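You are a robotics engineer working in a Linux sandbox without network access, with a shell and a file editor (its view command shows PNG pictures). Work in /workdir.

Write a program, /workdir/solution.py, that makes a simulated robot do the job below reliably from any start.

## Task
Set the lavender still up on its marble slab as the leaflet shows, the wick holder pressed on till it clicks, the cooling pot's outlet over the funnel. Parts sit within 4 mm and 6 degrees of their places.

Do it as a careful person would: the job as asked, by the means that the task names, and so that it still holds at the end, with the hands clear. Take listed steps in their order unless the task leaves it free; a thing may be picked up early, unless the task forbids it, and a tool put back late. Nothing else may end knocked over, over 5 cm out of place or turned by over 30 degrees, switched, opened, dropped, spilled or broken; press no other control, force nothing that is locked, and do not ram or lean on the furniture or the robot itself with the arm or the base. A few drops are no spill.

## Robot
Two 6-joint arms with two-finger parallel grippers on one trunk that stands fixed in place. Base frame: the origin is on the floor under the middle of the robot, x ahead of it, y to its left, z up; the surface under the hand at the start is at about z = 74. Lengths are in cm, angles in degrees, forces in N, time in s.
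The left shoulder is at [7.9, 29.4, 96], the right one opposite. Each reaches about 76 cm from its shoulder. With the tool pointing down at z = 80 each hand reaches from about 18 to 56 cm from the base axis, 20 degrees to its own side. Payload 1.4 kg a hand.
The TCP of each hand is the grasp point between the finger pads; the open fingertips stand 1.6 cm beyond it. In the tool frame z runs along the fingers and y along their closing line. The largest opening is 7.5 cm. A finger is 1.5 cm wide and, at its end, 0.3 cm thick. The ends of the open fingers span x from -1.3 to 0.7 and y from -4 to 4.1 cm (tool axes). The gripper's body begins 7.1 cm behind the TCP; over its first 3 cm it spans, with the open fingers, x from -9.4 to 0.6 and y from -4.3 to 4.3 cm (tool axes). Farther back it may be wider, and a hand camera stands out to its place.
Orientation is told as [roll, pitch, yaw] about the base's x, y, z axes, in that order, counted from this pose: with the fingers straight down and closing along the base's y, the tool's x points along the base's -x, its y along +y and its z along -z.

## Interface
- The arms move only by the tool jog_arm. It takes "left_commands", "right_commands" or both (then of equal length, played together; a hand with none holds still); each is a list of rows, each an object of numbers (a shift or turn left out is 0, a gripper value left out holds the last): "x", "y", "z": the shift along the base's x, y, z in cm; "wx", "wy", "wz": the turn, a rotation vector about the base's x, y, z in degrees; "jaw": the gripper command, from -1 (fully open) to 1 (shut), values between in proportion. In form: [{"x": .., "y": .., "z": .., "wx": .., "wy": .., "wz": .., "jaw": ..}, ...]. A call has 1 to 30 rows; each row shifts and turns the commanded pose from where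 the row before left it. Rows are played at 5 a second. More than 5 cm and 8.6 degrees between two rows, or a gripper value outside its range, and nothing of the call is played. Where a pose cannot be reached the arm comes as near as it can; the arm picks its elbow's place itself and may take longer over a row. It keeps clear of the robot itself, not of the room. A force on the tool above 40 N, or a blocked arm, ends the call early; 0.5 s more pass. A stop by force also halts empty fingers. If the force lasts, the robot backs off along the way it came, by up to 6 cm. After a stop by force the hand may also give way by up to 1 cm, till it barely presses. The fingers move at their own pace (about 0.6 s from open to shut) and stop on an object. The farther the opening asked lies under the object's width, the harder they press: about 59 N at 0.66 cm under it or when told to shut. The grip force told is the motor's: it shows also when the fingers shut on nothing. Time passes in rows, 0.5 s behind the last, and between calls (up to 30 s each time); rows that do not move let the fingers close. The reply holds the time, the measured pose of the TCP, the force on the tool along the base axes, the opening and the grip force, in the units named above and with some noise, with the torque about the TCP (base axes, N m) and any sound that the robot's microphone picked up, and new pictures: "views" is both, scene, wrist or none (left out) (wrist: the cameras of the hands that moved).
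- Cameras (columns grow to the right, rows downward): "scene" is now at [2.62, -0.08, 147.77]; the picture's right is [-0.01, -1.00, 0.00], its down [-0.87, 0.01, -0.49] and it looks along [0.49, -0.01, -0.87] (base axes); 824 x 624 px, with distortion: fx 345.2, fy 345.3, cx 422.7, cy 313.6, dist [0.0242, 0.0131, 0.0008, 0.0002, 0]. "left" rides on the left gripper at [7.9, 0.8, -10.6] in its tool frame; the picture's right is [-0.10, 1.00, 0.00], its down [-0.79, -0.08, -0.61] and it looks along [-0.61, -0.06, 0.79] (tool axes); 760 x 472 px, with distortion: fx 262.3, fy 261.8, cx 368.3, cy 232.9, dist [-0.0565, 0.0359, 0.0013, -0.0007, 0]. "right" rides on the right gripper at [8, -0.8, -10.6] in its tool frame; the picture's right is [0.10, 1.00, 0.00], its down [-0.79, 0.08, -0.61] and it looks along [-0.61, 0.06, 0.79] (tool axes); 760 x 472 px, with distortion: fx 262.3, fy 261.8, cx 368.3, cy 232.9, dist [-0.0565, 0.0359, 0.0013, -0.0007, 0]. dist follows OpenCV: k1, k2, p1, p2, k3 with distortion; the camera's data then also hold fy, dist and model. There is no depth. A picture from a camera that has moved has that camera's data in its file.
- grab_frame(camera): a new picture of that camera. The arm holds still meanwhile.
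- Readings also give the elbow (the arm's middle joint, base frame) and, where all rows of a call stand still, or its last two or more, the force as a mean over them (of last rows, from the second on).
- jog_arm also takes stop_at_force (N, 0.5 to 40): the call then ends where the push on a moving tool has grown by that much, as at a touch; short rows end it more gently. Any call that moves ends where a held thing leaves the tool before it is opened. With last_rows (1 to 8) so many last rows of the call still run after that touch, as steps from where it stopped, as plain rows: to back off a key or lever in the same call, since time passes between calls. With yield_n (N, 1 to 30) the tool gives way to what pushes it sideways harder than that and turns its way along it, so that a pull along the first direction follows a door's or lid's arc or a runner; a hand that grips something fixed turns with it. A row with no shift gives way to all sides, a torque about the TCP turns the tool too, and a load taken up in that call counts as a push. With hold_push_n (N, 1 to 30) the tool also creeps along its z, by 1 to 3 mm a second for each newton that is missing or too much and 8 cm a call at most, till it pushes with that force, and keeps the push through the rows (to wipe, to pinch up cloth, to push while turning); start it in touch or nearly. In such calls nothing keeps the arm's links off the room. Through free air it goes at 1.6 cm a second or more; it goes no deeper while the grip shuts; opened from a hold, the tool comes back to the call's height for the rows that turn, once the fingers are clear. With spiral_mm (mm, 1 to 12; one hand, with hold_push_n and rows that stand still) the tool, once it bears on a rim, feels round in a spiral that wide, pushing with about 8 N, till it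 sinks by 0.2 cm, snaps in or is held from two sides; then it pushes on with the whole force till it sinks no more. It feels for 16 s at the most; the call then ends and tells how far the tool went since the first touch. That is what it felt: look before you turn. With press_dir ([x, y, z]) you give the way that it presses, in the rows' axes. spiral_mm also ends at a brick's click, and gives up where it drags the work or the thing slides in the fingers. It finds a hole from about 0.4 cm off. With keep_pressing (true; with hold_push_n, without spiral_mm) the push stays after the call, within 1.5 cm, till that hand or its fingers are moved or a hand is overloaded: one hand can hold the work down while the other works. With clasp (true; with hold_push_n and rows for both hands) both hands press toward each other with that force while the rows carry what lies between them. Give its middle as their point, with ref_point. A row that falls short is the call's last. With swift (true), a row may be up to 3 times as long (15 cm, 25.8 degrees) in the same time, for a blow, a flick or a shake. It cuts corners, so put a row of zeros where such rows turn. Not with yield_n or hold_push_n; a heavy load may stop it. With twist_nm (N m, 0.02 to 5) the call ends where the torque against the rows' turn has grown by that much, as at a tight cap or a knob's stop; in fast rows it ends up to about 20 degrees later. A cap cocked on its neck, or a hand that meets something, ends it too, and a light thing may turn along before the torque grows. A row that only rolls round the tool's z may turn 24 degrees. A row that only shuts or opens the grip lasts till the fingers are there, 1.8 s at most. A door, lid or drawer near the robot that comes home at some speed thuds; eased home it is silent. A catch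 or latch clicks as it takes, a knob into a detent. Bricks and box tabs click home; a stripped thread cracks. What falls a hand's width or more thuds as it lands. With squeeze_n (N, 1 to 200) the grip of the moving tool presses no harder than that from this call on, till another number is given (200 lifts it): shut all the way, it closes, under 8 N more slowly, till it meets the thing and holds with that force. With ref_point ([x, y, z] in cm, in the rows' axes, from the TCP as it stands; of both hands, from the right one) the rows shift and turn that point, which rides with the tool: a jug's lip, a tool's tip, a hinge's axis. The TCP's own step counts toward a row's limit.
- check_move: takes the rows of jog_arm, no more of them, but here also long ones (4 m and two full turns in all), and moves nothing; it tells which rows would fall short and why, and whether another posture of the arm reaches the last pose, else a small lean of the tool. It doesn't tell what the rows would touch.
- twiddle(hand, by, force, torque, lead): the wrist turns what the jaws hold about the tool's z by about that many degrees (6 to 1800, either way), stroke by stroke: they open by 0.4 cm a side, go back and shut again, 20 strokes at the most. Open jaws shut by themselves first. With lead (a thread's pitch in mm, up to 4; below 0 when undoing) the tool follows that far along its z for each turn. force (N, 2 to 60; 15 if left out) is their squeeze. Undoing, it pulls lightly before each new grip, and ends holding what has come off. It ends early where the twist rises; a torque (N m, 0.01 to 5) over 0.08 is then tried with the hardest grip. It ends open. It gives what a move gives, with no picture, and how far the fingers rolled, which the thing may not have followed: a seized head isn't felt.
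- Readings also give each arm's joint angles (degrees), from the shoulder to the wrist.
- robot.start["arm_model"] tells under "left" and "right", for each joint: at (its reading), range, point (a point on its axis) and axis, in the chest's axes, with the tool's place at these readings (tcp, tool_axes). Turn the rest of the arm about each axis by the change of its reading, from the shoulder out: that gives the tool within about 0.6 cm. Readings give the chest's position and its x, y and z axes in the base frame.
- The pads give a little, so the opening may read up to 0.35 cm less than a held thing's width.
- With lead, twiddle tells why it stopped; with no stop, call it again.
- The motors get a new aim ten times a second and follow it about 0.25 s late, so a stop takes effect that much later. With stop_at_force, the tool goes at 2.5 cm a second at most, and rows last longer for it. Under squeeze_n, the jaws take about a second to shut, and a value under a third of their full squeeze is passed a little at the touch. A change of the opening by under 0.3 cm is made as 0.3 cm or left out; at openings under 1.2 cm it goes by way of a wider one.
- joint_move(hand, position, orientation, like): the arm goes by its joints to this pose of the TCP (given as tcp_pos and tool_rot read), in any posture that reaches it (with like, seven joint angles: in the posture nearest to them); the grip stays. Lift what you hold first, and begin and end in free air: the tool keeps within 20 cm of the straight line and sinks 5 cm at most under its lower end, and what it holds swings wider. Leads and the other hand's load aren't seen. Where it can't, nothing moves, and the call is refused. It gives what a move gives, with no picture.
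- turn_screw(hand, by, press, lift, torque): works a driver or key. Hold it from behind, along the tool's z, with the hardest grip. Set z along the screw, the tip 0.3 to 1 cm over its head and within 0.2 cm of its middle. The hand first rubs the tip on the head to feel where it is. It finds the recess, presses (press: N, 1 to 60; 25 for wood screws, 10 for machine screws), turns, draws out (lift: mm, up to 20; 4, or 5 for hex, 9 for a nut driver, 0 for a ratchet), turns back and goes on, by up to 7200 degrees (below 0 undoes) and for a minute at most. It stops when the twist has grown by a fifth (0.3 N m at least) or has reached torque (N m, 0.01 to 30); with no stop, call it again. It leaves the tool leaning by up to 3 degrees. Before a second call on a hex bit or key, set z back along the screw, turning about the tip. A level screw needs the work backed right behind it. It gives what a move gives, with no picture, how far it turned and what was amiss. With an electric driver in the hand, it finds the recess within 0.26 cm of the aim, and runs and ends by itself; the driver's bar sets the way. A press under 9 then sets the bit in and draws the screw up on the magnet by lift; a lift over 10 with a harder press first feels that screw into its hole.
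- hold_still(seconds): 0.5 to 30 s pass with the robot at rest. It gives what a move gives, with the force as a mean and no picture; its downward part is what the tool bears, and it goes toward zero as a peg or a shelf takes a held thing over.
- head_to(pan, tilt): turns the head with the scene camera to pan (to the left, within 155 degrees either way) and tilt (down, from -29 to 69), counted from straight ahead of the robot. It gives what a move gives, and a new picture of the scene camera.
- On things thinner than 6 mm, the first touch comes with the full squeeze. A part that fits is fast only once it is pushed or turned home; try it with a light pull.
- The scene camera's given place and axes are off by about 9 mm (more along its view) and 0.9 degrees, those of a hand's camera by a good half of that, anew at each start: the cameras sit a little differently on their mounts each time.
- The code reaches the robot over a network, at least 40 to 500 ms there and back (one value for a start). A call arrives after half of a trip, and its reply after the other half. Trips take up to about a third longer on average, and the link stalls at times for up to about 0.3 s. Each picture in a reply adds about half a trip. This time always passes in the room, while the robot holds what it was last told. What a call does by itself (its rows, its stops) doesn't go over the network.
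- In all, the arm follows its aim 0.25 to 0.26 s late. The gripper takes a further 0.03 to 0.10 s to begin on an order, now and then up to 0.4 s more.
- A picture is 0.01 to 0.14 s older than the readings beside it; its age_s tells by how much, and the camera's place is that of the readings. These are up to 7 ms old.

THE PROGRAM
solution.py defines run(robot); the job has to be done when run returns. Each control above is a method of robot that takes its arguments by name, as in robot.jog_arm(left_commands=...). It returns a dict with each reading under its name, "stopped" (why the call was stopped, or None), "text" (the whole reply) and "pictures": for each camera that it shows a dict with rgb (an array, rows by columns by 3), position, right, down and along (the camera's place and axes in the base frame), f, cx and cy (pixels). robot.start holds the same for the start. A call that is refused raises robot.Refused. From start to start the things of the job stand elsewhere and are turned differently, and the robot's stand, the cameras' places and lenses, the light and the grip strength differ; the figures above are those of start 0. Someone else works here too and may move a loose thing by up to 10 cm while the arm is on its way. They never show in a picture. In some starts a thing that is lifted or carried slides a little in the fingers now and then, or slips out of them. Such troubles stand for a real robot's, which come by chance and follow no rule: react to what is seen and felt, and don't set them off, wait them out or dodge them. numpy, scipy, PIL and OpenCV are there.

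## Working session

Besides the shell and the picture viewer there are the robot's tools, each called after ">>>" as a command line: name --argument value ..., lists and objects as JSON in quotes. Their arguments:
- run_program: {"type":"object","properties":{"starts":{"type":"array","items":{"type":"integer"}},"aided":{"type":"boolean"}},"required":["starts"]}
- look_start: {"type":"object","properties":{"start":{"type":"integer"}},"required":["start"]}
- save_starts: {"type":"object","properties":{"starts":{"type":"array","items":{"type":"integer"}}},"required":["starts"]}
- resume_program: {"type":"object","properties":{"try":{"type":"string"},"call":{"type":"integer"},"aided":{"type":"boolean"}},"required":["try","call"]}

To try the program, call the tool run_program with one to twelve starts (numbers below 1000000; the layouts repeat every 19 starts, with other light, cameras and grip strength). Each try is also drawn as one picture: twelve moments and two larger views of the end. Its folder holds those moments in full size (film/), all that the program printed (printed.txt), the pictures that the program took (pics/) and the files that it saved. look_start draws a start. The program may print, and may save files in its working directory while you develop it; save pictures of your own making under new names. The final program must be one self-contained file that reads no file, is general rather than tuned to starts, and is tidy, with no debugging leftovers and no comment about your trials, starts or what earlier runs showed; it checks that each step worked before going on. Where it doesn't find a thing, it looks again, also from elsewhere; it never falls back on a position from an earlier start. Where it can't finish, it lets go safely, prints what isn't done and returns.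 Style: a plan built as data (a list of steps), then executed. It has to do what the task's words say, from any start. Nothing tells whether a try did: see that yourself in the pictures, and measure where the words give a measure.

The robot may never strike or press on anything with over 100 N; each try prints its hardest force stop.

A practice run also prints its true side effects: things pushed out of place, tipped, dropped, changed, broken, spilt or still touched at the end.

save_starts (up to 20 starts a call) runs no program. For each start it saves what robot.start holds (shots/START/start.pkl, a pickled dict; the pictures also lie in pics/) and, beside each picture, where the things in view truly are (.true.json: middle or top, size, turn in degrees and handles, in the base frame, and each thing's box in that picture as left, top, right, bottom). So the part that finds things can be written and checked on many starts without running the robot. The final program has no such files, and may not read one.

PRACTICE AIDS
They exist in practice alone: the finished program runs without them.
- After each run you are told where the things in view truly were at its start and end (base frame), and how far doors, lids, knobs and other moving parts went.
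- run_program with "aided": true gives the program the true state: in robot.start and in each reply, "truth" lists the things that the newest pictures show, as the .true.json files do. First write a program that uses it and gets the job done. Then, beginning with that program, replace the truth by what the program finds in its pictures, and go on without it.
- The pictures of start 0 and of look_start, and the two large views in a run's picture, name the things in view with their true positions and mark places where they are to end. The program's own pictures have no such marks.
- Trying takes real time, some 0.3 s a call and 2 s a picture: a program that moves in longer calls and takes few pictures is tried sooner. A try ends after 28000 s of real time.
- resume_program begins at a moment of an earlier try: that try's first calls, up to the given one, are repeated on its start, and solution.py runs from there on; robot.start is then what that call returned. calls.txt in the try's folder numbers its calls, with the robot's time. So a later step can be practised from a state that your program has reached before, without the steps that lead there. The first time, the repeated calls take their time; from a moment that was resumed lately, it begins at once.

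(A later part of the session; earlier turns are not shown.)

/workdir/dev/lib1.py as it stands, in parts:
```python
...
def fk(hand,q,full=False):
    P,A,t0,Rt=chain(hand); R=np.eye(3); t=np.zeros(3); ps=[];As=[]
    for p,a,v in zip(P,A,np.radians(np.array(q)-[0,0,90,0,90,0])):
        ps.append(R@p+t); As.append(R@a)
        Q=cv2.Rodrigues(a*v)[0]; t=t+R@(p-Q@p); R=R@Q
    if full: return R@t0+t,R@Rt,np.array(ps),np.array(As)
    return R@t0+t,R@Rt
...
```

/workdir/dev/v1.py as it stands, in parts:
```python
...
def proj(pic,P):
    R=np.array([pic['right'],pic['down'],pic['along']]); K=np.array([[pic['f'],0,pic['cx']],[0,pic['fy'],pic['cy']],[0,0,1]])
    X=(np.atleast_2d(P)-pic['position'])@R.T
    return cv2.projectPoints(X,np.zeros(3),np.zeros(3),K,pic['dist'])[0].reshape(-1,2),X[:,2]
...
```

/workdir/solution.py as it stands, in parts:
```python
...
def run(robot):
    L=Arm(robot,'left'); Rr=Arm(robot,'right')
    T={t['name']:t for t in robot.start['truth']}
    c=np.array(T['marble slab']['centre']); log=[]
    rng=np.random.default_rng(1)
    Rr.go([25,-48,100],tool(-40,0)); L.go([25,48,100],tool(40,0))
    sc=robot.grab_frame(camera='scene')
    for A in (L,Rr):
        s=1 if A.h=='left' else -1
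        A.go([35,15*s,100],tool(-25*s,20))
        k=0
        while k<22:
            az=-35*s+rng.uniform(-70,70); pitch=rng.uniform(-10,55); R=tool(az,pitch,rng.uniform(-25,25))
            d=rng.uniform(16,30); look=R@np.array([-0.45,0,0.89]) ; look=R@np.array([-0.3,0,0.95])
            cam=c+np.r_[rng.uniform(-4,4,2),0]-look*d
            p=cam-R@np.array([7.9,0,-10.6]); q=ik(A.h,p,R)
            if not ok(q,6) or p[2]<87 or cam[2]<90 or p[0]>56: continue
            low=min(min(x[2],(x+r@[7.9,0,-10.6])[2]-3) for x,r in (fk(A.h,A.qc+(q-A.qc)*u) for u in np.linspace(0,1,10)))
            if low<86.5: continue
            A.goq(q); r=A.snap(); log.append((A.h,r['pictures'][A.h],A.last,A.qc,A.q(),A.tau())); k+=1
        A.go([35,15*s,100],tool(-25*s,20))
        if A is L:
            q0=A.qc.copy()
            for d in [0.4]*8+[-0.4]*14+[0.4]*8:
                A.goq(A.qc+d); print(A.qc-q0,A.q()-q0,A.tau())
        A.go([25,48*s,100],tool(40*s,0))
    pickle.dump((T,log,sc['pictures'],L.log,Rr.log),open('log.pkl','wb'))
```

```bash
cd /workdir/dev; cat > vis0.py <<'E'
import numpy as np, cv2, pickle
from scipy.spatial.transform import Rotation as Rot
np.set_printoptions(precision=2,suppress=True,linewidth=170)
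cv2.setNumThreads(1)
def rotv(v): return cv2.Rodrigues(np.asarray(v,float))[0]
def logv(R): return Rot.from_matrix(R).as_rotvec()
def pose(R=None,t=(0,0,0)):
    T=np.eye(4); T[:3,3]=t
    if R is not None: T[:3,:3]=R
    return T
def upright(x,y,z,yaw=0): return pose(rotv([0,0,yaw]),(x,y,z))
def inv(T): return pose(T[:3,:3].T,-T[:3,:3].T@T[:3,3])
def app(T,X): return X@T[:3,:3].T+T[:3,3]
def nudge(T,d): return pose(rotv(d[3:])@T[:3,:3],T[:3,3]+d[:3])
def diff(A,B): return np.r_[A[:3,3]-B[:3,3],logv(A[:3,:3]@B[:3,:3].T)]
class View:
    def __init__(s,pic):
        s.rgb=pic['rgb']; s.f=np.array([pic['f'],pic['fy']]); s.c=np.array([pic['cx'],pic['cy']]); s.k=np.array(pic['dist'])
        U,_,V=np.linalg.svd(np.array([pic['right'],pic['down'],pic['along']]).T)
        s.T0=pose(U@V,pic['position']); s.T=s.T0.copy()
        s.img=cv2.GaussianBlur(np.sqrt(s.rgb.astype(np.float32)/255+0.02),(0,0),0.7)
        s.free=np.ones(s.rgb.shape[:2],bool)
    def lens(s,X):
        z=np.maximum(X[...,2],0.5); x=X[...,0]/z; y=X[...,1]/z; r=np.minimum(x*x+y*y,6); k1,k2,p1,p2,_=s.k
        g=1+k1*r+k2*r*r
        return np.stack([x*g+2*p1*x*y+p2*(r+2*x*x),y*g+p1*(r+2*y*y)+2*p2*x*y],-1)*s.f+s.c
    def px(s,X): return s.lens((X-s.T[:3,3])@s.T[:3,:3])
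    def ray(s,uv):
        K=np.array([[s.f[0],0,s.c[0]],[0,s.f[1],s.c[1]],[0,0,1]])
        xy=cv2.undistortPointsIter(np.asarray(uv,float).reshape(-1,1,2),K,s.k,None,None,(3,30,1e-6)).reshape(-1,2)
        return np.c_[xy,np.ones(len(xy))]@s.T[:3,:3].T
    def on(s,uv,z):
        d=s.ray(uv); return s.T[:3,3]+d*((z-s.T[2,3])/d[:,2])[:,None]
    def sample(s,uv,img=None):
        return cv2.remap(s.img if img is None else img,uv[...,0].astype(np.float32),uv[...,1].astype(np.float32),cv2.INTER_LINEAR,borderMode=cv2.BORDER_REPLICATE)
    def usable(s,uv,m=3):
        h,w=s.free.shape; i=np.round(uv).astype(int)
        ok=(i[...,0]>=m)&(i[...,0]<w-m)&(i[...,1]>=m)&(i[...,1]<h-m)
        return ok&s.free[np.clip(i[...,1],0,h-1),np.clip(i[...,0],0,w-1)]
class Lathe:
    """profile: (r, z, crease weight), anticlockwise in the r-z plane (material on the left)"""
    def __init__(s,prof,at=(0,0,0),limb=None):
        p=np.array(prof,float); s.p=p[:,:2]; s.w=p[:,2]; s.at=np.array(at,float)
        d=np.diff(s.p,axis=0); s.d=d; s.n=np.c_[d[:,1],-d[:,0]]/np.linalg.norm(d,axis=1)[:,None]
        s.limb=np.ones(len(d)) if limb is None else np.array(limb,float)
    def edges(s,C,gap):
        C=C-s.at; rho=np.hypot(C[0],C[1]); az=np.arctan2(C[1],C[0]); X=[];T=[];W=[];I=[]
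        lim=(s.n[:,0]*s.p[:-1,0]+s.n[:,1]*(s.p[:-1,1]-C[2]))
        for i,((r,z),w) in enumerate(zip(s.p,s.w)):
            if r<1e-6 or w<0: continue
            m=max(12,int(2*np.pi*r/gap)); a=(np.arange(m)+.5)*2*np.pi/m
            front=[s.n[j,0]*rho*np.cos(a)>lim[j] for j in (max(i-1,0),min(i,len(s.n)-1))]
            keep=(front[0]|front[1]) if w>0 else (front[0]^front[1])
            a=a[keep]+az
            X.append(np.c_[r*np.cos(a),r*np.sin(a),np.full(len(a),z)]); T.append(np.c_[-np.sin(a),np.cos(a),0*a]); W.append(np.full(len(a),w if w>0 else 1.)); I.append(np.c_[np.full(len(a),i),0*a])
        for j,d in enumerate(s.d):
            if s.n[j,0]<=1e-6 or abs(lim[j])>=s.n[j,0]*rho or s.limb[j]<=0: continue
            m=max(1,int(round(np.linalg.norm(d)/gap))); u=(np.arange(m)+.5)/m; rz=s.p[j]+u[:,None]*d
            for sg in (1,-1):
                a=az+sg*np.arccos(lim[j]/(s.n[j,0]*rho))
                X.append(np.c_[rz[:,0]*np.cos(a),rz[:,0]*np.sin(a),rz[:,1]]); T.append(np.tile([d[0]*np.cos(a),d[0]*np.sin(a),d[1]],(m,1))/np.linalg.norm(d)); W.append(np.full(m,s.limb[j])); I.append(np.c_[np.full(m,j),u])
        return np.vstack(X)+s.at,np.vstack(T),np.concatenate(W),np.vstack(I)
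    def hides(s,X,C,skip=0.06):
        X=X-s.at; D=C-s.at-X; L=np.linalg.norm(D,axis=1)[:,None]; D=D/L
        A=(D[:,0]**2+D[:,1]**2)[:,None]; B=(X[:,0]*D[:,0]+X[:,1]*D[:,1])[:,None]; Q=(X[:,0]**2+X[:,1]**2)[:,None]
        dz=np.where(abs(s.d[:,1])<1e-4,1e-4,s.d[:,1]); k=s.d[:,0]/dz
        r0=s.p[:-1,0]+k*(X[:,2:]-s.p[:-1,1]); r1=k*D[:,2:]
        a=A-r1*r1; b=B-r0*r1; c=Q-r0*r0; disc=b*b-a*c; root=np.sqrt(np.maximum(disc,0)); hit=np.zeros(len(X),bool)
        for sg in (1,-1):
            t=(-b+sg*root)/np.where(abs(a)<1e-12,1e-12,a); u=(X[:,2:]+t*D[:,2:]-s.p[:-1,1])/dz
            hit|=((disc>1e-7)&(t>skip)&(t<L)&(u>=0)&(u<=1)).any(1)
        return hit
class Lines:
    def __init__(s,segs): s.segs=[(np.array(a,float),np.array(b,float)) for a,b in segs]
    def edges(s,C,gap):
        X=[];T=[];I=[]
        for j,(a,b) in enumerate(s.segs):
            m=max(2,int(np.linalg.norm(b-a)/gap/2)); u=(np.arange(m)+.5)/m; X.append(a+u[:,None]*(b-a)); T.append(np.tile((b-a)/np.linalg.norm(b-a),(m,1))); I.append(np.c_[np.full(m,j),u])
        X=np.vstack(X); return X,np.vstack(T),np.ones(len(X)),np.vstack(I)
    def hides(s,X,C): return np.zeros(len(X),bool)
def outline(view,shapes,T,others=(),px=4):
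    C=app(inv(T),view.T[:3,3]); gap=px*np.linalg.norm(C)/view.f[0]
    E=[sh.edges(C,gap) for sh in shapes]
    X,D,W,I=[np.concatenate(e) for e in zip(*E)]; I=np.c_[np.concatenate([np.full(len(e[0]),k) for k,e in enumerate(E)]),I]
    ok=np.ones(len(X),bool)
    for sh in shapes: ok&=~sh.hides(X,C)
    X=app(T,X); D=D@T[:3,:3].T
    for shs,To in others:
        Ti=inv(To)
        for sh in shs: ok&=~sh.hides(app(Ti,X),app(Ti,view.T[:3,3]))
    ok&=(X-view.T[:3,3])@view.T[:3,2]>3
    return X[ok],D[ok],W[ok],I[ok]
def normals(view,X,D):
    uv=view.px(X); t=view.px(X+0.01*D)-uv; t/=np.linalg.norm(t,axis=1)[:,None]+1e-12
    return uv,np.c_[t[:,1],-t[:,0]]
def scan(view,uv,n,w):
    """edge peaks along the normals: offsets and strengths"""
    s=np.arange(-2*w-3,2*w+4)*0.5; t=np.c_[-n[:,1],n[:,0]]
    P=uv[:,None]+s[None,:,None]*n[:,None]
    c=sum(view.sample(P+k*t[:,None]) for k in (-1.2,0,1.2))/3
    g=np.linalg.norm(c[:,2:]-c[:,:-2],axis=2); l,m,r=g[:,:-2],g[:,1:-1],g[:,2:]
    peak=(m>l)&(m>=r)&view.usable(P[:,2:-2])
    return s[2:-2]+0.25*(l-r)/np.minimum(l-2*m+r,-1e-9)*peak,m*peak
def pick(off,g,at,sig):
    k=np.argmax(np.minimum(g,0.06)*np.exp(-.5*((off-at[:,None])/sig)**2),1); i=np.arange(len(k))
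    return off[i,k],g[i,k]
def jacpx(view,X,n):
    uv=view.px(X)
    return np.stack([((view.px(X+1e-3*e)-uv)*n).sum(1)/1e-3 for e in np.eye(3)],1)
def shift(view,uv,n,W,reach,step=1):
    gx=cv2.Sobel(view.img,-1,1,0)/4; gy=cv2.Sobel(view.img,-1,0,1)/4
    h,w=view.free.shape; ok=view.usable(uv,-reach); uv,n,W=np.round(uv[ok]).astype(int),n[ok],W[ok]
    S=np.zeros((2*reach+1,2*reach+1),np.float32); pad=2*reach+2; b=np.round(np.arctan2(n[:,1],n[:,0])/np.pi*8).astype(int)%8
    for k in np.unique(b):
        g=np.minimum(np.linalg.norm(gx*np.float32(np.cos(k*np.pi/8))+gy*np.float32(np.sin(k*np.pi/8)),axis=2),0.12)*view.free
        g=np.pad(cv2.GaussianBlur(g,(0,0),step),pad)
        for (u,v),wt in zip(uv[b==k]+pad,W[b==k]): S+=wt*g[v-reach:v+reach+1,u-reach:u+reach+1]
    v,u=np.unravel_index(S.argmax(),S.shape); return np.array([u-reach,v-reach]),S.max()/W.sum()
def fitcam(view,bodies,sig=(1.5,1.5,1.5,.08,.08,.08),reach=0,sched=(10,6,4,2.5,1.5,1,1)):
    T0=view.T.copy(); P=np.diag(1/np.array(sig)**2)
    def get():
        E=[outline(view,sh,T,[b for b in bodies if b[1] is not T]) for sh,T in bodies]
        return [np.concatenate(e) for e in zip(*E)]
    if reach:
        X,D,W,I=get(); uv,n=normals(view,X,D); d,sc=shift(view,uv,n,W,reach,2)
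        m=uv[view.usable(uv)].mean(0); a,b=view.ray([m,m+d]); a/=np.linalg.norm(a); b/=np.linalg.norm(b)
        view.T=nudge(view.T,np.r_[0,0,0,np.cross(b,a)])
    for sg in sched:
        X,D,W,I=get(); uv,n=normals(view,X,D); ok=view.usable(uv); X,W,I,uv,n=X[ok],W[ok],I[ok],uv[ok],n[ok]
        off,g=scan(view,uv,n,int(2*sg+1)); G=jacpx(view,X,n); J=-np.c_[G,np.cross(X-view.T[:3,3],G)]; d=np.zeros(6)
        for it in range(4):
            r,st=pick(off,g,J@d,sg); e=r-J@d; w=W*np.minimum(st/0.05,1)**2/(1+(e/(sg*.5))**2)**2
            H=(J.T*w)@J/1.0+P; d=np.linalg.solve(H,(J.T*w)@r-P@diff(view.T,T0))
        view.T=nudge(view.T,d)
    return dict(X=X,n=n,tgt=uv+r[:,None]*n,w=w,e=e,I=I,H=H,good=np.mean((abs(e)<1)&(st>.02)),G=G,J=J)
def draw(view,bodies,box=None,zoom=1,flip=True):
    im=view.rgb; h,w=im.shape[:2]; x0,y0,x1,y1=box or (0,0,w,h)
    M=np.array([[zoom,0,-x0*zoom+(zoom-1)/2],[0,zoom,-y0*zoom+(zoom-1)/2]],float)
    out=cv2.warpAffine(im,M,(int(round((x1-x0)*zoom)),int(round((y1-y0)*zoom))),flags=cv2.INTER_CUBIC)
    out=(255*np.clip(out/max(np.percentile(out,98),100),0,1)**.8).astype('uint8')
    for sh,T in bodies:
        X,D,W,I=outline(view,sh,T,[b for b in bodies if b[1] is not T],px=max(2,8/zoom))
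        for u,v in view.px(X)@M[:,:2].T+M[:,2]:
            if abs(u)<1e4 and abs(v)<1e4: cv2.circle(out,(int(u*16),int(v*16)),14,(0,255,0),-1,cv2.LINE_AA,4)
    return out[::-1,::-1] if flip else out
def save(path,ims,cols):
    h=max(i.shape[0] for i in ims); w=max(i.shape[1] for i in ims); W=np.zeros((h*(-(-len(ims)//cols)),w*cols,3),'uint8')
    for k,i in enumerate(ims): W[k//cols*h:k//cols*h+i.shape[0],k%cols*w:k%cols*w+i.shape[1]]=i
    cv2.imwrite(path,W[...,::-1])
E
cat > t.py <<'E'
from vis0 import *
import glob
# the gripper's mask: what stays dark in all pictures of one run
ims=[]
for r in (0,3,10):
    T,log,sc,_,_=pickle.load(open(f'../runs/006_start{r}/log.pkl','rb'))
    for h in ('left','right'):
        A=np.array([l[1]['rgb'] for l in log if l[0]==h]); m=np.percentile(A.max(3),85,axis=0)
        if r==0: ims.append(np.repeat(np.clip(m*1.5,0,255).astype('uint8')[...,None],3,2))
        np.save(f'mask_{r}_{h}.npy',m.astype('uint8'))
T,log,sc,_,_=pickle.load(open(f'../runs/006_start0/log.pkl','rb'))
def ring(x,a,b,h): return Lathe([(b,2,1),(b,2+h,1),(a,2+h,1),(a,2,1)],(x,0,0))
c=[(-15.5,-6.8,2),(15.5,-6.8,2),(15.5,6.8,2),(-15.5,6.8,2)]
slab=[Lines([(c[i],c[(i+1)%4]) for i in range(4)]),ring(-9.5,2.4,3.6,.4),ring(4,3.0,3.3,.4),ring(11.2,2.3,2.6,.4)]
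t=T['marble slab']; Ts=upright(*t['centre'][:2],74,np.radians(t['yaw']))
for k in (0,3,24,27):
    v=View(log[k][1]); v.free=cv2.erode((np.load(f'mask_0_{log[k][0]}.npy')>75).astype('uint8'),np.ones((7,7)))>0
    o=fitcam(v,[(slab,Ts)],reach=40); d=diff(v.T,v.T0); print(d[:3],np.degrees(d[3:]),o['good'])
    ims.append(draw(v,[(slab,Ts)]))
save('../pics/a.png',ims,2)
E
python3 t.py
```

```text
[-0.94  0.64  0.36] [0.7  0.38 2.7 ] 0.6741854636591479
[-1.12  0.28  0.33] [ 1.14 -0.73  2.78] 0.6529126213592233
[1.62 0.18 0.3 ] [-1.85  4.1  -1.39] 0.6972222222222222
[ 1.07 -0.74 -0.84] [-1.61  0.19 -1.98] 0.6123853211009175
```

View /workdir/pics/a.png

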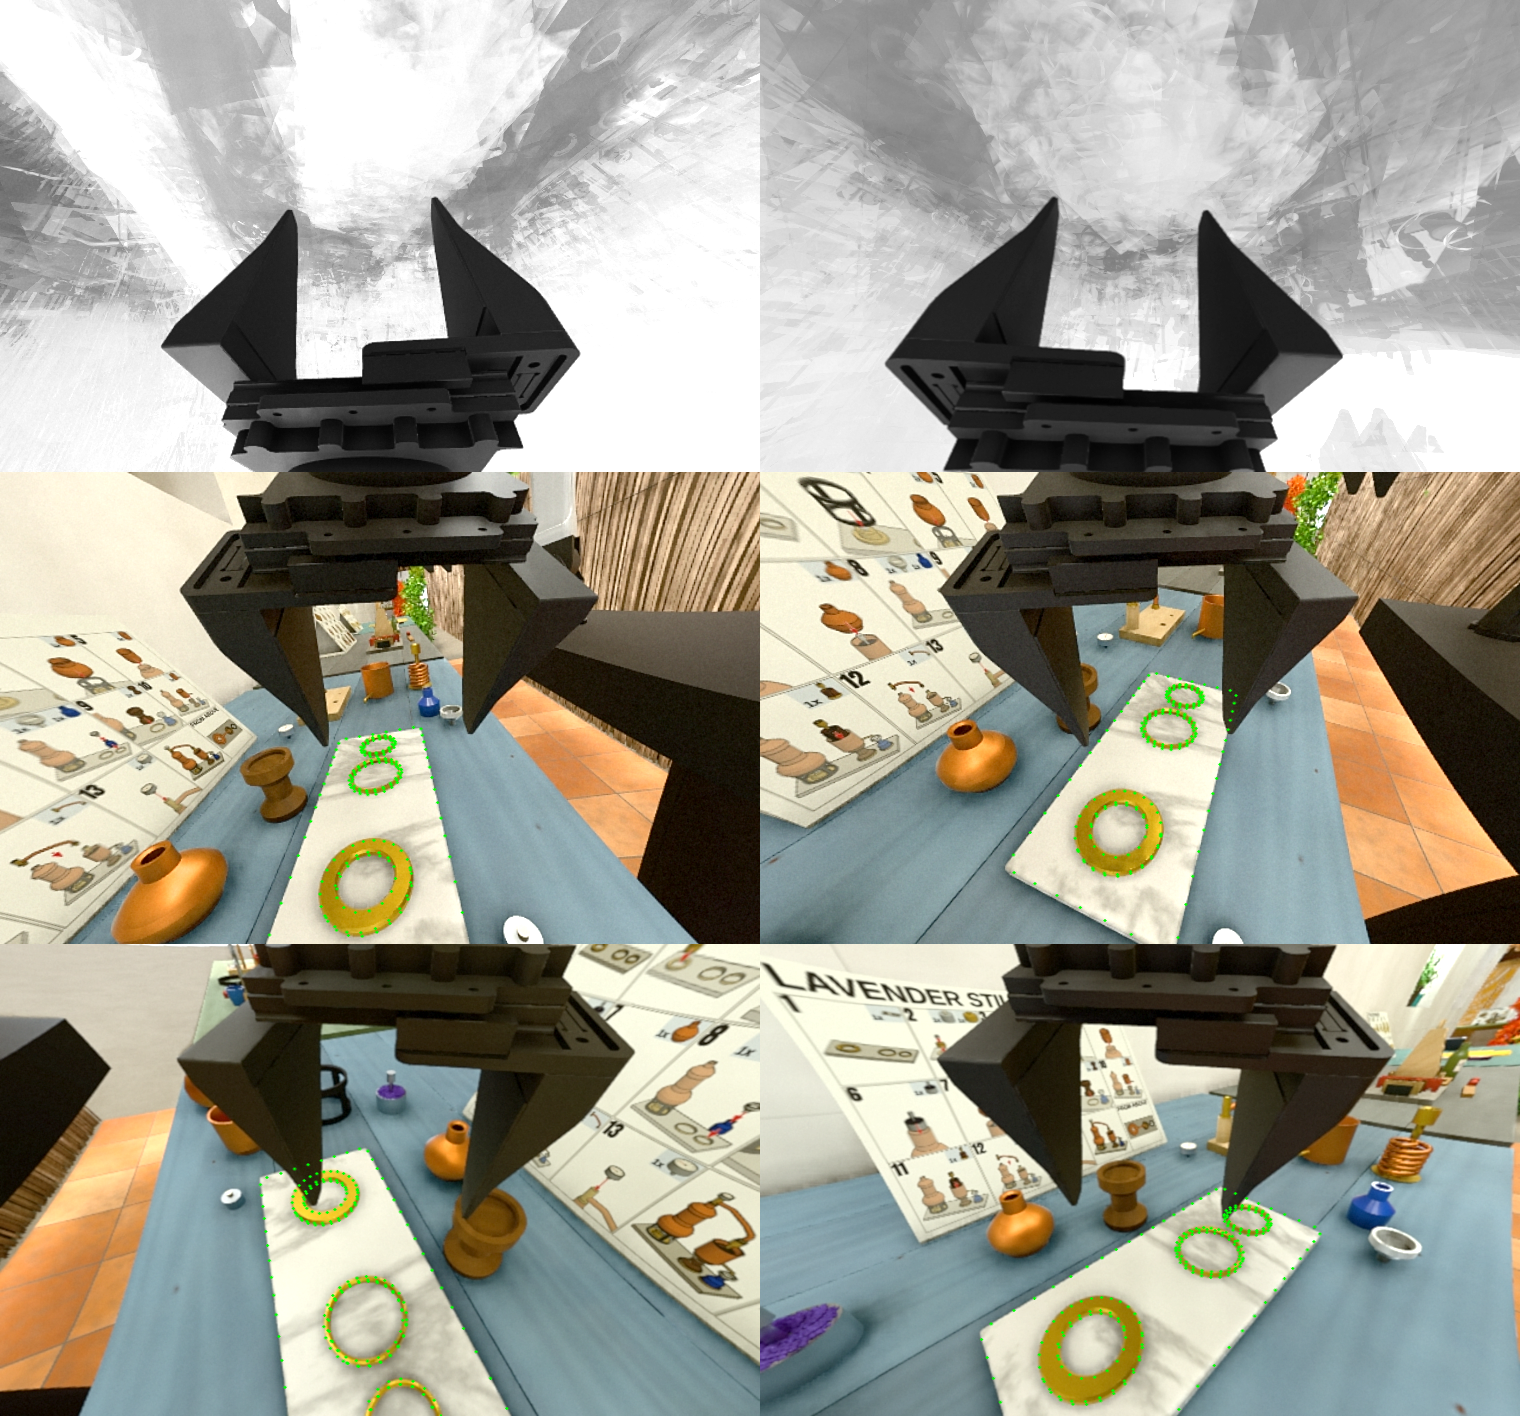

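```bash
cd /workdir/dev; cat > bund.py <<'E'
from vis0 import *
def relocate(shapes0,shapes,I,Xl):
    out=np.zeros_like(Xl)
    for k,(s0,s) in enumerate(zip(shapes0,shapes)):
        m=I[:,0]==k
        if not m.any(): continue
        j=I[m,1].astype(int); u=I[m,2:3]
        if isinstance(s,Lathe):
            a=np.arctan2(Xl[m,1]-s0.at[1],Xl[m,0]-s0.at[0]); d=np.vstack([s.d,[0,0]]); rz=s.p[j]+u*d[j]
            out[m]=np.c_[rz[:,0]*np.cos(a),rz[:,0]*np.sin(a),rz[:,1]]+s.at
        else: out[m]=s.relocate(s0,j,u,Xl[m])
    return out
def _rl(s,s0,j,u,X):
    A=np.array([x[0] for x in s.segs]); B=np.array([x[1] for x in s.segs]); return A[j]+u*(B[j]-A[j])
Lines.relocate=_rl
class Box(Lines):
    def __init__(s,lo,hi,foot=.5):
        s.lo,s.hi=np.array(lo,float),np.array(hi,float); (x0,y0,z0),(x1,y1,z1)=lo,hi; s.foot=foot
        c=[(x0,y0),(x1,y0),(x1,y1),(x0,y1)]
        Lines.__init__(s,[((*c[i],z),(*c[(i+1)%4],z)) for z in (z1,z0) for i in range(4)])
    def edges(s,C,gap):
        X,T,W,I=Lines.edges(s,C,gap); return X,T,np.where(I[:,0]>3,s.foot,1),I
    def hides(s,X,C):
        D=C-X; D=np.where(abs(D)<1e-9,1e-9,D); a=(s.lo+.02-X)/D; b=(s.hi-.02-X)/D
        t0=np.minimum(a,b).max(1); t1=np.maximum(a,b).min(1); return (t0<t1)&(t1>0)&(t0<1)
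def bundle(views,makers,params,free,sg=1.2,psig=.15,csig=(1.5,1.5,1.5,.06,.06,.06),minpx=0):
    """views: (View,{name:T}); makers: name->f(params); free: keys"""
    n=len(free); H=np.eye(n)/psig**2; b=np.zeros(n); keep=[]; P=np.diag(1/np.array(csig)**2)
    S={k:f(params) for k,f in makers.items()}
    dS={}
    for name,f in makers.items():
        dS[name]=[(i,f({**params,k:params[k]+1e-3})) for i,k in enumerate(free) if k.startswith(name.split()[-1][:4]+'.')]
    cnt=np.zeros(n)
    for v,B in views:
        Js=[];rs=[];ws=[]
        for name,T in B.items():
            if name not in S: continue
            c=(T[:3,3]-v.T[:3,3])@v.T[:3,:3]
            if name!='slab' and (c[2]<3 or np.linalg.norm(c)>45 or not v.usable(v.px(T[:3,3][None]),-60)[0] and not(0<v.px(T[:3,3][None])[0,0]<760 and 0<v.px(T[:3,3][None])[0,1]<472)): continue
            near=[(S[o],To) for o,To in B.items() if o!=name and o in S and np.linalg.norm(To[:3,3]-T[:3,3])<22]
            X,D,W,I=outline(v,S[name],T,near)
            if not len(X): continue
            uv,nn=normals(v,X,D); ok=v.usable(uv)
            if ok.sum()<5: continue
            X,W,I,uv,nn=X[ok],W[ok],I[ok],uv[ok],nn[ok]
            off,g=scan(v,uv,nn,int(2*sg+2)); r,st=pick(off,g,np.zeros(len(X)),sg); G=jacpx(v,X,nn)
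            w=W*np.minimum(st/0.05,1)**2/(1+(r/(sg*.7))**2)**2
            J=np.zeros((len(X),6+n)); J[:,:6]=-np.c_[G,np.cross(X-v.T[:3,3],G)]; Xl=app(inv(T),X)
            for i,sh in dS[name]: J[:,6+i]=((app(T,relocate(S[name],sh,I,Xl))-X)*G).sum(1)/1e-3
            Js.append(J); rs.append(r); ws.append(w)
        if not Js: keep.append(None); continue
        J=np.vstack(Js); r=np.concatenate(rs); w=np.concatenate(ws); A=(J.T*w)@J; c=(J.T*w)@r
        v.rms=np.sqrt((w*r*r).sum()/w.sum()); v.good=np.mean(abs(r)<1); v.npts=len(r)
        Ai=np.linalg.inv(A[:6,:6]+P); c0=c[:6]-P@diff(v.T,v.T0); v.cov=Ai
        H+=A[6:,6:]-A[6:,:6]@Ai@A[:6,6:]; b+=c[6:]-A[6:,:6]@Ai@c0; keep.append((Ai,c0,A[:6,6:]))
    d=np.linalg.solve(H,b) if n else b
    for (v,B),k in zip(views,keep):
        if k: v.T=nudge(v.T,k[0]@(k[1]-k[2]@d))
    for k,x in zip(free,d): params[k]+=x
    return dict(zip(free,np.sqrt(np.diag(np.linalg.inv(H))))) if n else {}
def hough(views,T_of,rs,zs,lo=0,hi=np.pi):
    """edge evidence of circles (r,z) about a part's axis"""
    acc=np.zeros((len(zs),len(rs))); cnt=acc+1e-9
    for v,T in zip(views,T_of):
        C=app(inv(T),v.T[:3,3]); a=np.linspace(lo,hi,14); a=np.arctan2(C[1],C[0])+np.r_[a,-a]
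        Z,Rr,A=np.meshgrid(zs,rs,a,indexing='ij'); X=app(T,np.stack([Rr*np.cos(A),Rr*np.sin(A),Z],-1).reshape(-1,3)); D=np.stack([-np.sin(A),np.cos(A),0*A],-1).reshape(-1,3)@T[:3,:3].T
        uv,n=normals(v,X,D); sh=(len(zs),-1,2)
        g=np.linalg.norm(v.sample((uv+.5*n).reshape(sh))-v.sample((uv-.5*n).reshape(sh)),axis=2).reshape(Z.shape); ok=v.usable(uv).reshape(Z.shape)
        acc+=(np.minimum(g,.1)*ok).sum(2); cnt+=ok.sum(2)
    return acc/cnt
def gripmask(pics):
    m=np.percentile(np.array([p['rgb'].max(2) for p in pics]),85,axis=0); m=(m<np.percentile(m[:150],50)*.55).astype('uint8'); m[:170]=0
    n,l=cv2.connectedComponents(m); m=(l==l[430,380]).astype('uint8'); m=cv2.morphologyEx(m,cv2.MORPH_CLOSE,np.ones((9,9)))
    return cv2.dilate(m,np.ones((7,7)))==0
E
cat > t.py <<'E'
from bund import *
def mk(p):
    def ring(n): return Lathe([(p[f'slab.{n}o'],p['slab.h'],1),(p[f'slab.{n}o'],2,1),(p[f'slab.{n}i'],2,1),(p[f'slab.{n}i'],p['slab.h'],1)],(p[f'slab.{n}x'],0,0))
    return [Box((-15.5,-6.8,0),(15.5,6.8,p['slab.h'])),ring('a'),ring('b'),ring('c')]
p={'slab.h':1.6,'slab.ax':-9.5,'slab.ao':3.7,'slab.ai':2.3,'slab.bx':4,'slab.bo':3.25,'slab.bi':2.9,'slab.cx':11.2,'slab.co':2.55,'slab.ci':2.2}
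V=[];meta=[]
for r in (0,3,10):
    T,log,sc,_,_=pickle.load(open(f'../runs/006_start{r}/log.pkl','rb'))
    t=T['marble slab']; Ts=upright(*t['centre'][:2],74,np.radians(t['yaw']))
    M={h:gripmask([l[1] for l in log if l[0]==h]) for h in ('left','right')}
    for l in log:
        v=View(l[1]); v.free=M[l[0]]; o=fitcam(v,[(mk(p),Ts)],reach=45)
        if o['good']>.5: V.append((v,{'slab':Ts})); meta.append((r,l[0],l[3],l[4]))
        else: print('bad',r,l[0],o['good'])
for it in range(5):
    s=bundle(V,{'slab':mk},p,list(p)); print({k[5:]:round(x,3) for k,x in p.items()},np.mean([v.rms for v,_ in V]))
pickle.dump([(m,v.T,v.T0,v.cov,v.good) for m,(v,_) in zip(meta,V)],open('cal1.pkl','wb'))
ims=[]
for n in 'abc':
  for lo,hi in ((0,1.2),(1.9,3.1)):
    sel=[(v,B['slab']@pose(None,(p[f'slab.{n}x'],0,0))) for v,B in V]; sel=sorted(sel,key=lambda x:np.linalg.norm(x[0].T[:3,3]-x[1][:3,3]))[:30]
    h=hough(*zip(*sel),np.arange(1.8,4.2,.02),np.arange(1.2,2.4,.02),lo,hi); h=(h-h.min())/np.ptp(h)
    im=cv2.resize(cv2.applyColorMap((h[::-1]*255).astype('uint8'),cv2.COLORMAP_VIRIDIS)[...,::-1],None,fx=4,fy=4); im[::40,::4]=255; im[::4,::40]=255; ims.append(im)
k=np.argsort([np.linalg.norm(v.T[:3,3]-app(B['slab'],np.array([-9.5,0,2]))) for v,B in V])[1]; v,B=V[k]; u=v.px(app(B['slab'],np.array([[-9.5,0,2]])))[0]
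ims.append(draw(v,[],(u[0]-80,u[1]-10,u[0]+80,u[1]+70),3))
k=np.argsort([np.linalg.norm(v.T[:3,3]-app(B['slab'],np.array([4,0,2]))) for v,B in V])[1]; v,B=V[k]; u=v.px(app(B['slab'],np.array([[4,0,2]])))[0]
ims.append(draw(v,[],(u[0]-80,u[1]-10,u[0]+80,u[1]+70),3))
save('../pics/a.png',ims,2)
E
time python3 t.py
```

```text
bad 3 left 0.30913978494623656
bad 3 left 0.418013856812933
bad 3 left 0.43137254901960786
{'h': np.float64(1.607), 'ax': np.float64(-9.466), 'ao': np.float64(3.698), 'ai': np.float64(2.307), 'bx': np.float64(4.049), 'bo': np.float64(3.257), 'bi': np.float64(2.901), 'cx': np.float64(11.256), 'co': np.float64(2.555), 'ci': np.float64(2.203)} 0.3797702320314083
{'h': np.float64(1.609), 'ax': np.float64(-9.442), 'ao': np.float64(3.698), 'ai': np.float64(2.311), 'bx': np.float64(4.088), 'bo': np.float64(3.262), 'bi': np.float64(2.903), 'cx': np.float64(11.302), 'co': np.float64(2.558), 'ci': np.float64(2.205)} 0.37772035591385605
{'h': np.float64(1.61), 'ax': np.float64(-9.419), 'ao': np.float64(3.699), 'ai': np.float64(2.314), 'bx': np.float64(4.127), 'bo': np.float64(3.266), 'bi': np.float64(2.905), 'cx': np.float64(11.349), 'co': np.float64(2.561), 'ci': np.float64(2.207)} 0.37728226506013646
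{'h': np.float64(1.609), 'ax': np.float64(-9.397), 'ao': np.float64(3.701), 'ai': np.float64(2.317), 'bx': np.float64(4.165), 'bo': np.float64(3.27), 'bi': np.float64(2.907), 'cx': np.float64(11.395), 'co': np.float64(2.564), 'ci': np.float64(2.209)} 0.37683778765050885
{'h': np.float64(1.608), 'ax': np.float64(-9.38), 'ao': np.float64(3.703), 'ai': np.float64(2.319), 'bx': np.float64(4.197), 'bo': np.float64(3.273), 'bi': np.float64(2.909), 'cx': np.float64(11.434), 'co': np.float64(2.566), 'ci': np.float64(2.211)} 0.37491651054928893
real	0m44.477s
user	0m55.275s
sys	0m2.141s
```

View /workdir/pics/a.png

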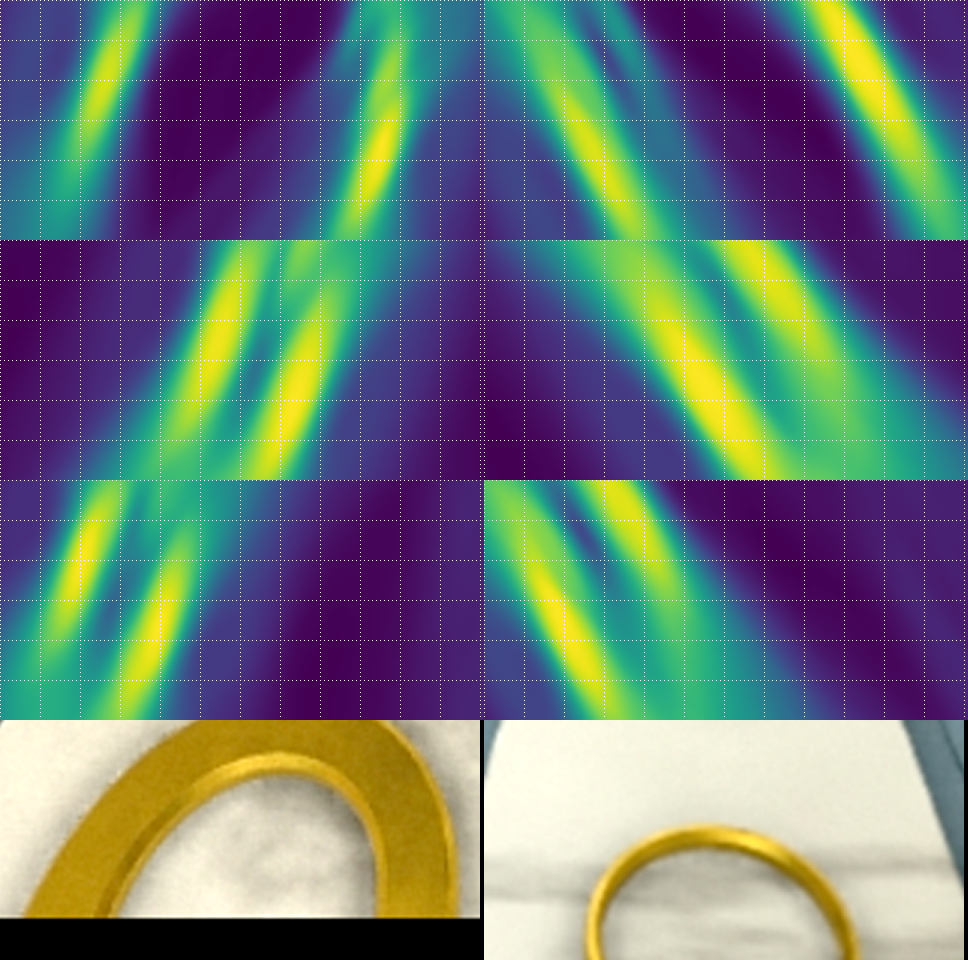

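```bash
cd /workdir/dev; export OMP_NUM_THREADS=1 OPENBLAS_NUM_THREADS=1; cat > t.py <<'E'
from bund import *
def mk(p):
    h=p['slab.h']; g=lambda k:p['slab.'+k]
    A=Lathe([(g('ao'),h,1),(g('ao'),g('az'),0),(g('aot'),2,.5),(g('ait'),2,.5),(g('ai'),g('az2'),0),(g('ai'),h,1)],(g('ax'),0,0))
    def ring(n): return Lathe([(g(n+'o'),h,1),(g(n+'o'),2,0),(g(n+'o')-.08,2,0),(g(n+'i'),g('az2'),0),(g(n+'i'),h,1)],(g(n+'x'),0,0))
    return [Box((-15.5,-6.8,0),(15.5,6.8,h)),A,ring('b'),ring('c')]
p={'h':1.6,'ax':-9.0,'ao':3.7,'aot':3.52,'az':1.8,'az2':1.75,'ai':2.32,'ait':2.56,'bx':4.6,'bo':3.27,'bi':2.9,'cx':11.8,'co':2.57,'ci':2.2}
p={'slab.'+k:v for k,v in p.items()}
V=[];meta=[]
for r in (0,3,10):
    T,log,sc,_,_=pickle.load(open(f'../runs/006_start{r}/log.pkl','rb'))
    t=T['marble slab']; Ts=upright(*t['centre'][:2],74,np.radians(t['yaw']))
    M={h:gripmask([l[1] for l in log if l[0]==h]) for h in ('left','right')}
    last={}
    for l in log:
        v=View(l[1]); v.free=M[l[0]]; o=fitcam(v,[(mk(p),Ts)],reach=45)
        if o['good']>.5: V.append((v,{'slab':Ts})); meta.append((r,l[0],l[3],l[4]))
        else: print('bad',r,l[0],o['good'])
for it in range(12):
    s=bundle(V,{'slab':mk},p,list(p),sg=2 if it<4 else 1.1)
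    if it%3==2: print({k[5:]:round(float(x),3) for k,x in p.items()},np.mean([v.rms for v,_ in V]))
pickle.dump([(m,v.T,v.T0,v.cov,v.good) for m,(v,_) in zip(meta,V)],open('cal1.pkl','wb'))
print(np.median([np.sqrt(np.diag(v.cov)) for v,_ in V],0)*[1,1,1,57,57,57])
E
time python3 t.py
cat > t2.py <<'E'
from lib1 import *
from vis0 import *
from scipy.optimize import least_squares
D=pickle.load(open('cal1.pkl','rb'))
def tools(h,q):
    p,R,ps,As=fk(h,q,True); return pose(R,p),ps,As
def grav(h,q):
    T,ps,As=tools(h,q); com=[(ps[1]+ps[2])/2,(ps[2]+ps[3])/2,(ps[3]+ps[4])/2,ps[4],app(T,np.array([-3.5,0,-8]))]; m=[1.4,1.0,.45,.4,.7]
    return np.array([sum(m[k]*9.8*np.cross(com[k]-ps[j],[0,0,-1])@As[j]/100 for k in range(5) if k+1>=j) for j in range(6)])
for r in (0,3,10):
  for h in ('left','right'):
    E=[d for d in D if d[0][:2]==(r,h)]
    Q=np.array([d[0][3] for d in E]); QC=np.array([d[0][2] for d in E]); G=np.array([grav(h,q) for q in Q]); S=np.sign(QC-Q)
    M=[inv(tools(h,q)[0])@d[2] for q,d in zip(Q,E)]
    raw=np.array([diff(d[1],d[2]) for d in E])
    def model(x,use):
        out=[]
        for q,g,s,m in zip(Q,G,S,M):
            dq=x[:6]+use[0]*x[6:12]*g+use[1]*x[12:18]*s
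            out.append(nudge(pose(),x[24:30])@tools(h,q+dq)[0]@nudge(m,x[18:24]))
        return out
    sig=np.r_[[3]*6,[1,.3,.3,2,2,2],[1]*6,[.3]*3,[.008]*3,[.1,.1,.1,.002,.002,.004]]
    print(r,h,'raw mean',raw.mean(0)*[1,1,1,57,57,57],'sd',raw.std(0)*[1,1,1,57,57,57])
    for use in ((0,0),(1,0),(1,1)):
        f=lambda x:np.array([diff(d[1],T) for d,T in zip(E,model(x,use))])
        x=least_squares(lambda x:np.r_[(f(x)/[.1,.1,.1,.004,.004,.004]).ravel(),x/sig],np.zeros(30),loss='soft_l1').x
        print('   ',use,'res',f(x).std(0)*[1,1,1,57,57,57],'off',x[:6],*(('flex',x[6:12],'lash',x[12:18],'mount',x[18:24]*[1,1,1,57,57,57]) if use[1] else ()))
E
python3 t2.py
```

```text
bad 0 left 0.49072164948453606
bad 3 left 0.36328125
bad 3 left 0.4112903225806452
bad 3 left 0.33078393881453155
bad 10 left 0.48661800486618007
{'h': 1.402, 'ax': -9.24, 'ao': 3.672, 'aot': 3.581, 'az': 1.848, 'az2': 1.805, 'ai': 2.349, 'ait': 2.447, 'bx': 4.309, 'bo': 3.231, 'bi': 2.92, 'cx': 11.512, 'co': 2.524, 'ci': 2.217} 0.4275115332117679
{'h': 1.387, 'ax': -9.303, 'ao': 3.665, 'aot': 3.573, 'az': 1.855, 'az2': 1.81, 'ai': 2.356, 'ait': 2.451, 'bx': 4.262, 'bo': 3.236, 'bi': 2.926, 'cx': 11.481, 'co': 2.526, 'ci': 2.227} 0.3108944524863868
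{'h': 1.386, 'ax': -9.319, 'ao': 3.666, 'aot': 3.57, 'az': 1.849, 'az2': 1.809, 'ai': 2.356, 'ait': 2.453, 'bx': 4.251, 'bo': 3.24, 'bi': 2.927, 'cx': 11.476, 'co': 2.529, 'ci': 2.229} 0.30439614727826125
{'h': 1.388, 'ax': -9.326, 'ao': 3.668, 'aot': 3.569, 'az': 1.845, 'az2': 1.808, 'ai': 2.356, 'ait': 2.454, 'bx': 4.248, 'bo': 3.241, 'bi': 2.927, 'cx': 11.475, 'co': 2.53, 'ci': 2.229} 0.30210087427744203
[0.08 0.06 0.07 0.14 0.19 0.08]
0 left raw mean [-0.25  0.45 -0.11  0.95  0.86  2.63] sd [0.24 0.13 0.16 0.27 0.59 0.22]
    (0, 0) res [0.11 0.11 0.12 0.14 0.29 0.21] off [-0.5  -0.22  0.54  0.93  0.69  1.99]
    (1, 0) res [0.11 0.11 0.12 0.14 0.29 0.21] off [-0.51 -0.11 -0.18  0.87  0.69  1.97]
    (1, 1) res [0.1  0.08 0.1  0.13 0.28 0.21] off [-0.54 -0.02 -0.43  0.84  0.69  1.97] flex [ 0.    0.    0.15  0.16 -0.17  0.04] lash [-0.13 -0.1  -0.03  0.01 -0.05 -0.09] mount [ 0.    0.28  0.13 -0.07 -0.24 -0.16]
0 right raw mean [ 0.74 -0.44 -0.46 -1.14  2.   -1.1 ] sd [0.36 0.35 0.2  0.25 0.45 0.29]
    (0, 0) res [0.08 0.09 0.13 0.13 0.23 0.26] off [-0.79  0.08  0.37  1.62  0.04  0.88]
    (1, 0) res [0.08 0.09 0.13 0.14 0.21 0.25] off [-0.79 -0.   -0.01  1.74  0.02  0.89]
    (1, 1) res [0.07 0.07 0.13 0.11 0.16 0.19] off [-0.63  0.44 -0.59  1.68  0.01  1.03] flex [-0.   -0.01  0.12  0.15  0.04 -0.26] lash [-0.16 -0.01  0.03 -0.05 -0.15 -0.06] mount [-0.41 -0.05  0.53 -0.04  0.18  0.06]
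3 left raw mean [ 1.17  1.52  0.22  1.05  2.63 -2.17] sd [0.74 0.46 0.23 0.82 0.48 0.19]
    (0, 0) res [0.07 0.15 0.15 0.34 0.18 0.21] off [-0.83 -0.4   0.03  3.41 -0.76 -2.84]
    (1, 0) res [0.07 0.15 0.15 0.35 0.18 0.21] off [-0.88 -0.56  0.56  3.48 -0.76 -2.88]
    (1, 1) res [0.06 0.13 0.1  0.34 0.13 0.11] off [-0.56 -0.6  -0.04  3.39 -0.64 -2.62] flex [-0.    0.04 -0.05  0.38  0.43 -0.  ] lash [-0.16 -0.16  0.02 -0.01 -0.01 -0.1 ] mount [ 0.48  0.68 -0.4  -0.16 -0.2  -0.09]
3 right raw mean [-0.74 -0.48 -0.35  0.79 -1.22 -0.65] sd [0.33 0.26 0.14 0.38 0.25 0.15]
    (0, 0) res [0.06 0.1  0.09 0.27 0.14 0.15] off [ 0.02 -0.32  1.04 -1.78  0.25  0.47]
    (1, 0) res [0.06 0.1  0.08 0.25 0.12 0.14] off [ 0.01 -1.15  0.9  -1.57  0.25  0.48]
    (1, 1) res [0.04 0.1  0.08 0.21 0.07 0.1 ] off [-0.03 -0.85  0.47 -1.42  0.24  0.48] flex [-0.    0.05  0.08  0.15  1.23  0.12] lash [-0.14 -0.04 -0.01 -0.04 -0.19 -0.04] mount [ 0.7  -0.41  0.09 -0.17 -0.61  0.14]
10 left raw mean [-0.11  0.77 -0.32  2.15  2.1   1.81] sd [0.21 0.21 0.2  0.24 0.49 0.2 ]
    (0, 0) res [0.08 0.08 0.17 0.07 0.23 0.18] off [-0.89  0.24  0.24  2.18  0.71  1.17]
    (1, 0) res [0.08 0.08 0.15 0.09 0.25 0.18] off [-0.9   1.21 -0.03  2.3   0.72  1.15]
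    (1, 1) res [0.07 0.07 0.09 0.08 0.26 0.18] off [-0.92  0.79 -0.11  2.24  0.73  1.15] flex [-0.   -0.02  0.03 -0.3   0.58  0.44] lash [-0.11 -0.18 -0.02  0.05 -0.11 -0.07] mount [ 0.17 -0.01 -0.03  0.36  0.11 -0.01]
10 right raw mean [-0.67  0.88 -0.33  1.94 -2.45 -0.04] sd [0.55 0.25 0.32 0.34 0.45 0.21]
    (0, 0) res [0.14 0.09 0.07 0.14 0.3  0.15] off [-0.04  0.29  0.14 -2.75 -1.16  0.01]
    (1, 0) res [0.13 0.09 0.06 0.13 0.29 0.16] off [-0.18 -0.45  0.23 -2.57 -1.13  0.02]
    (1, 1) res [0.13 0.07 0.06 0.09 0.25 0.12] off [-0.24 -0.14 -0.1  -2.63 -1.13  0.  ] flex [-0.    0.05  0.04  0.17  0.91  0.06] lash [-0.16 -0.09 -0.09 -0.11 -0.13 -0.05] mount [-0.41  0.6   0.48 -0.09 -0.5  -0.13]
real	0m33.998s
user	0m32.843s
sys	0m1.132s
```

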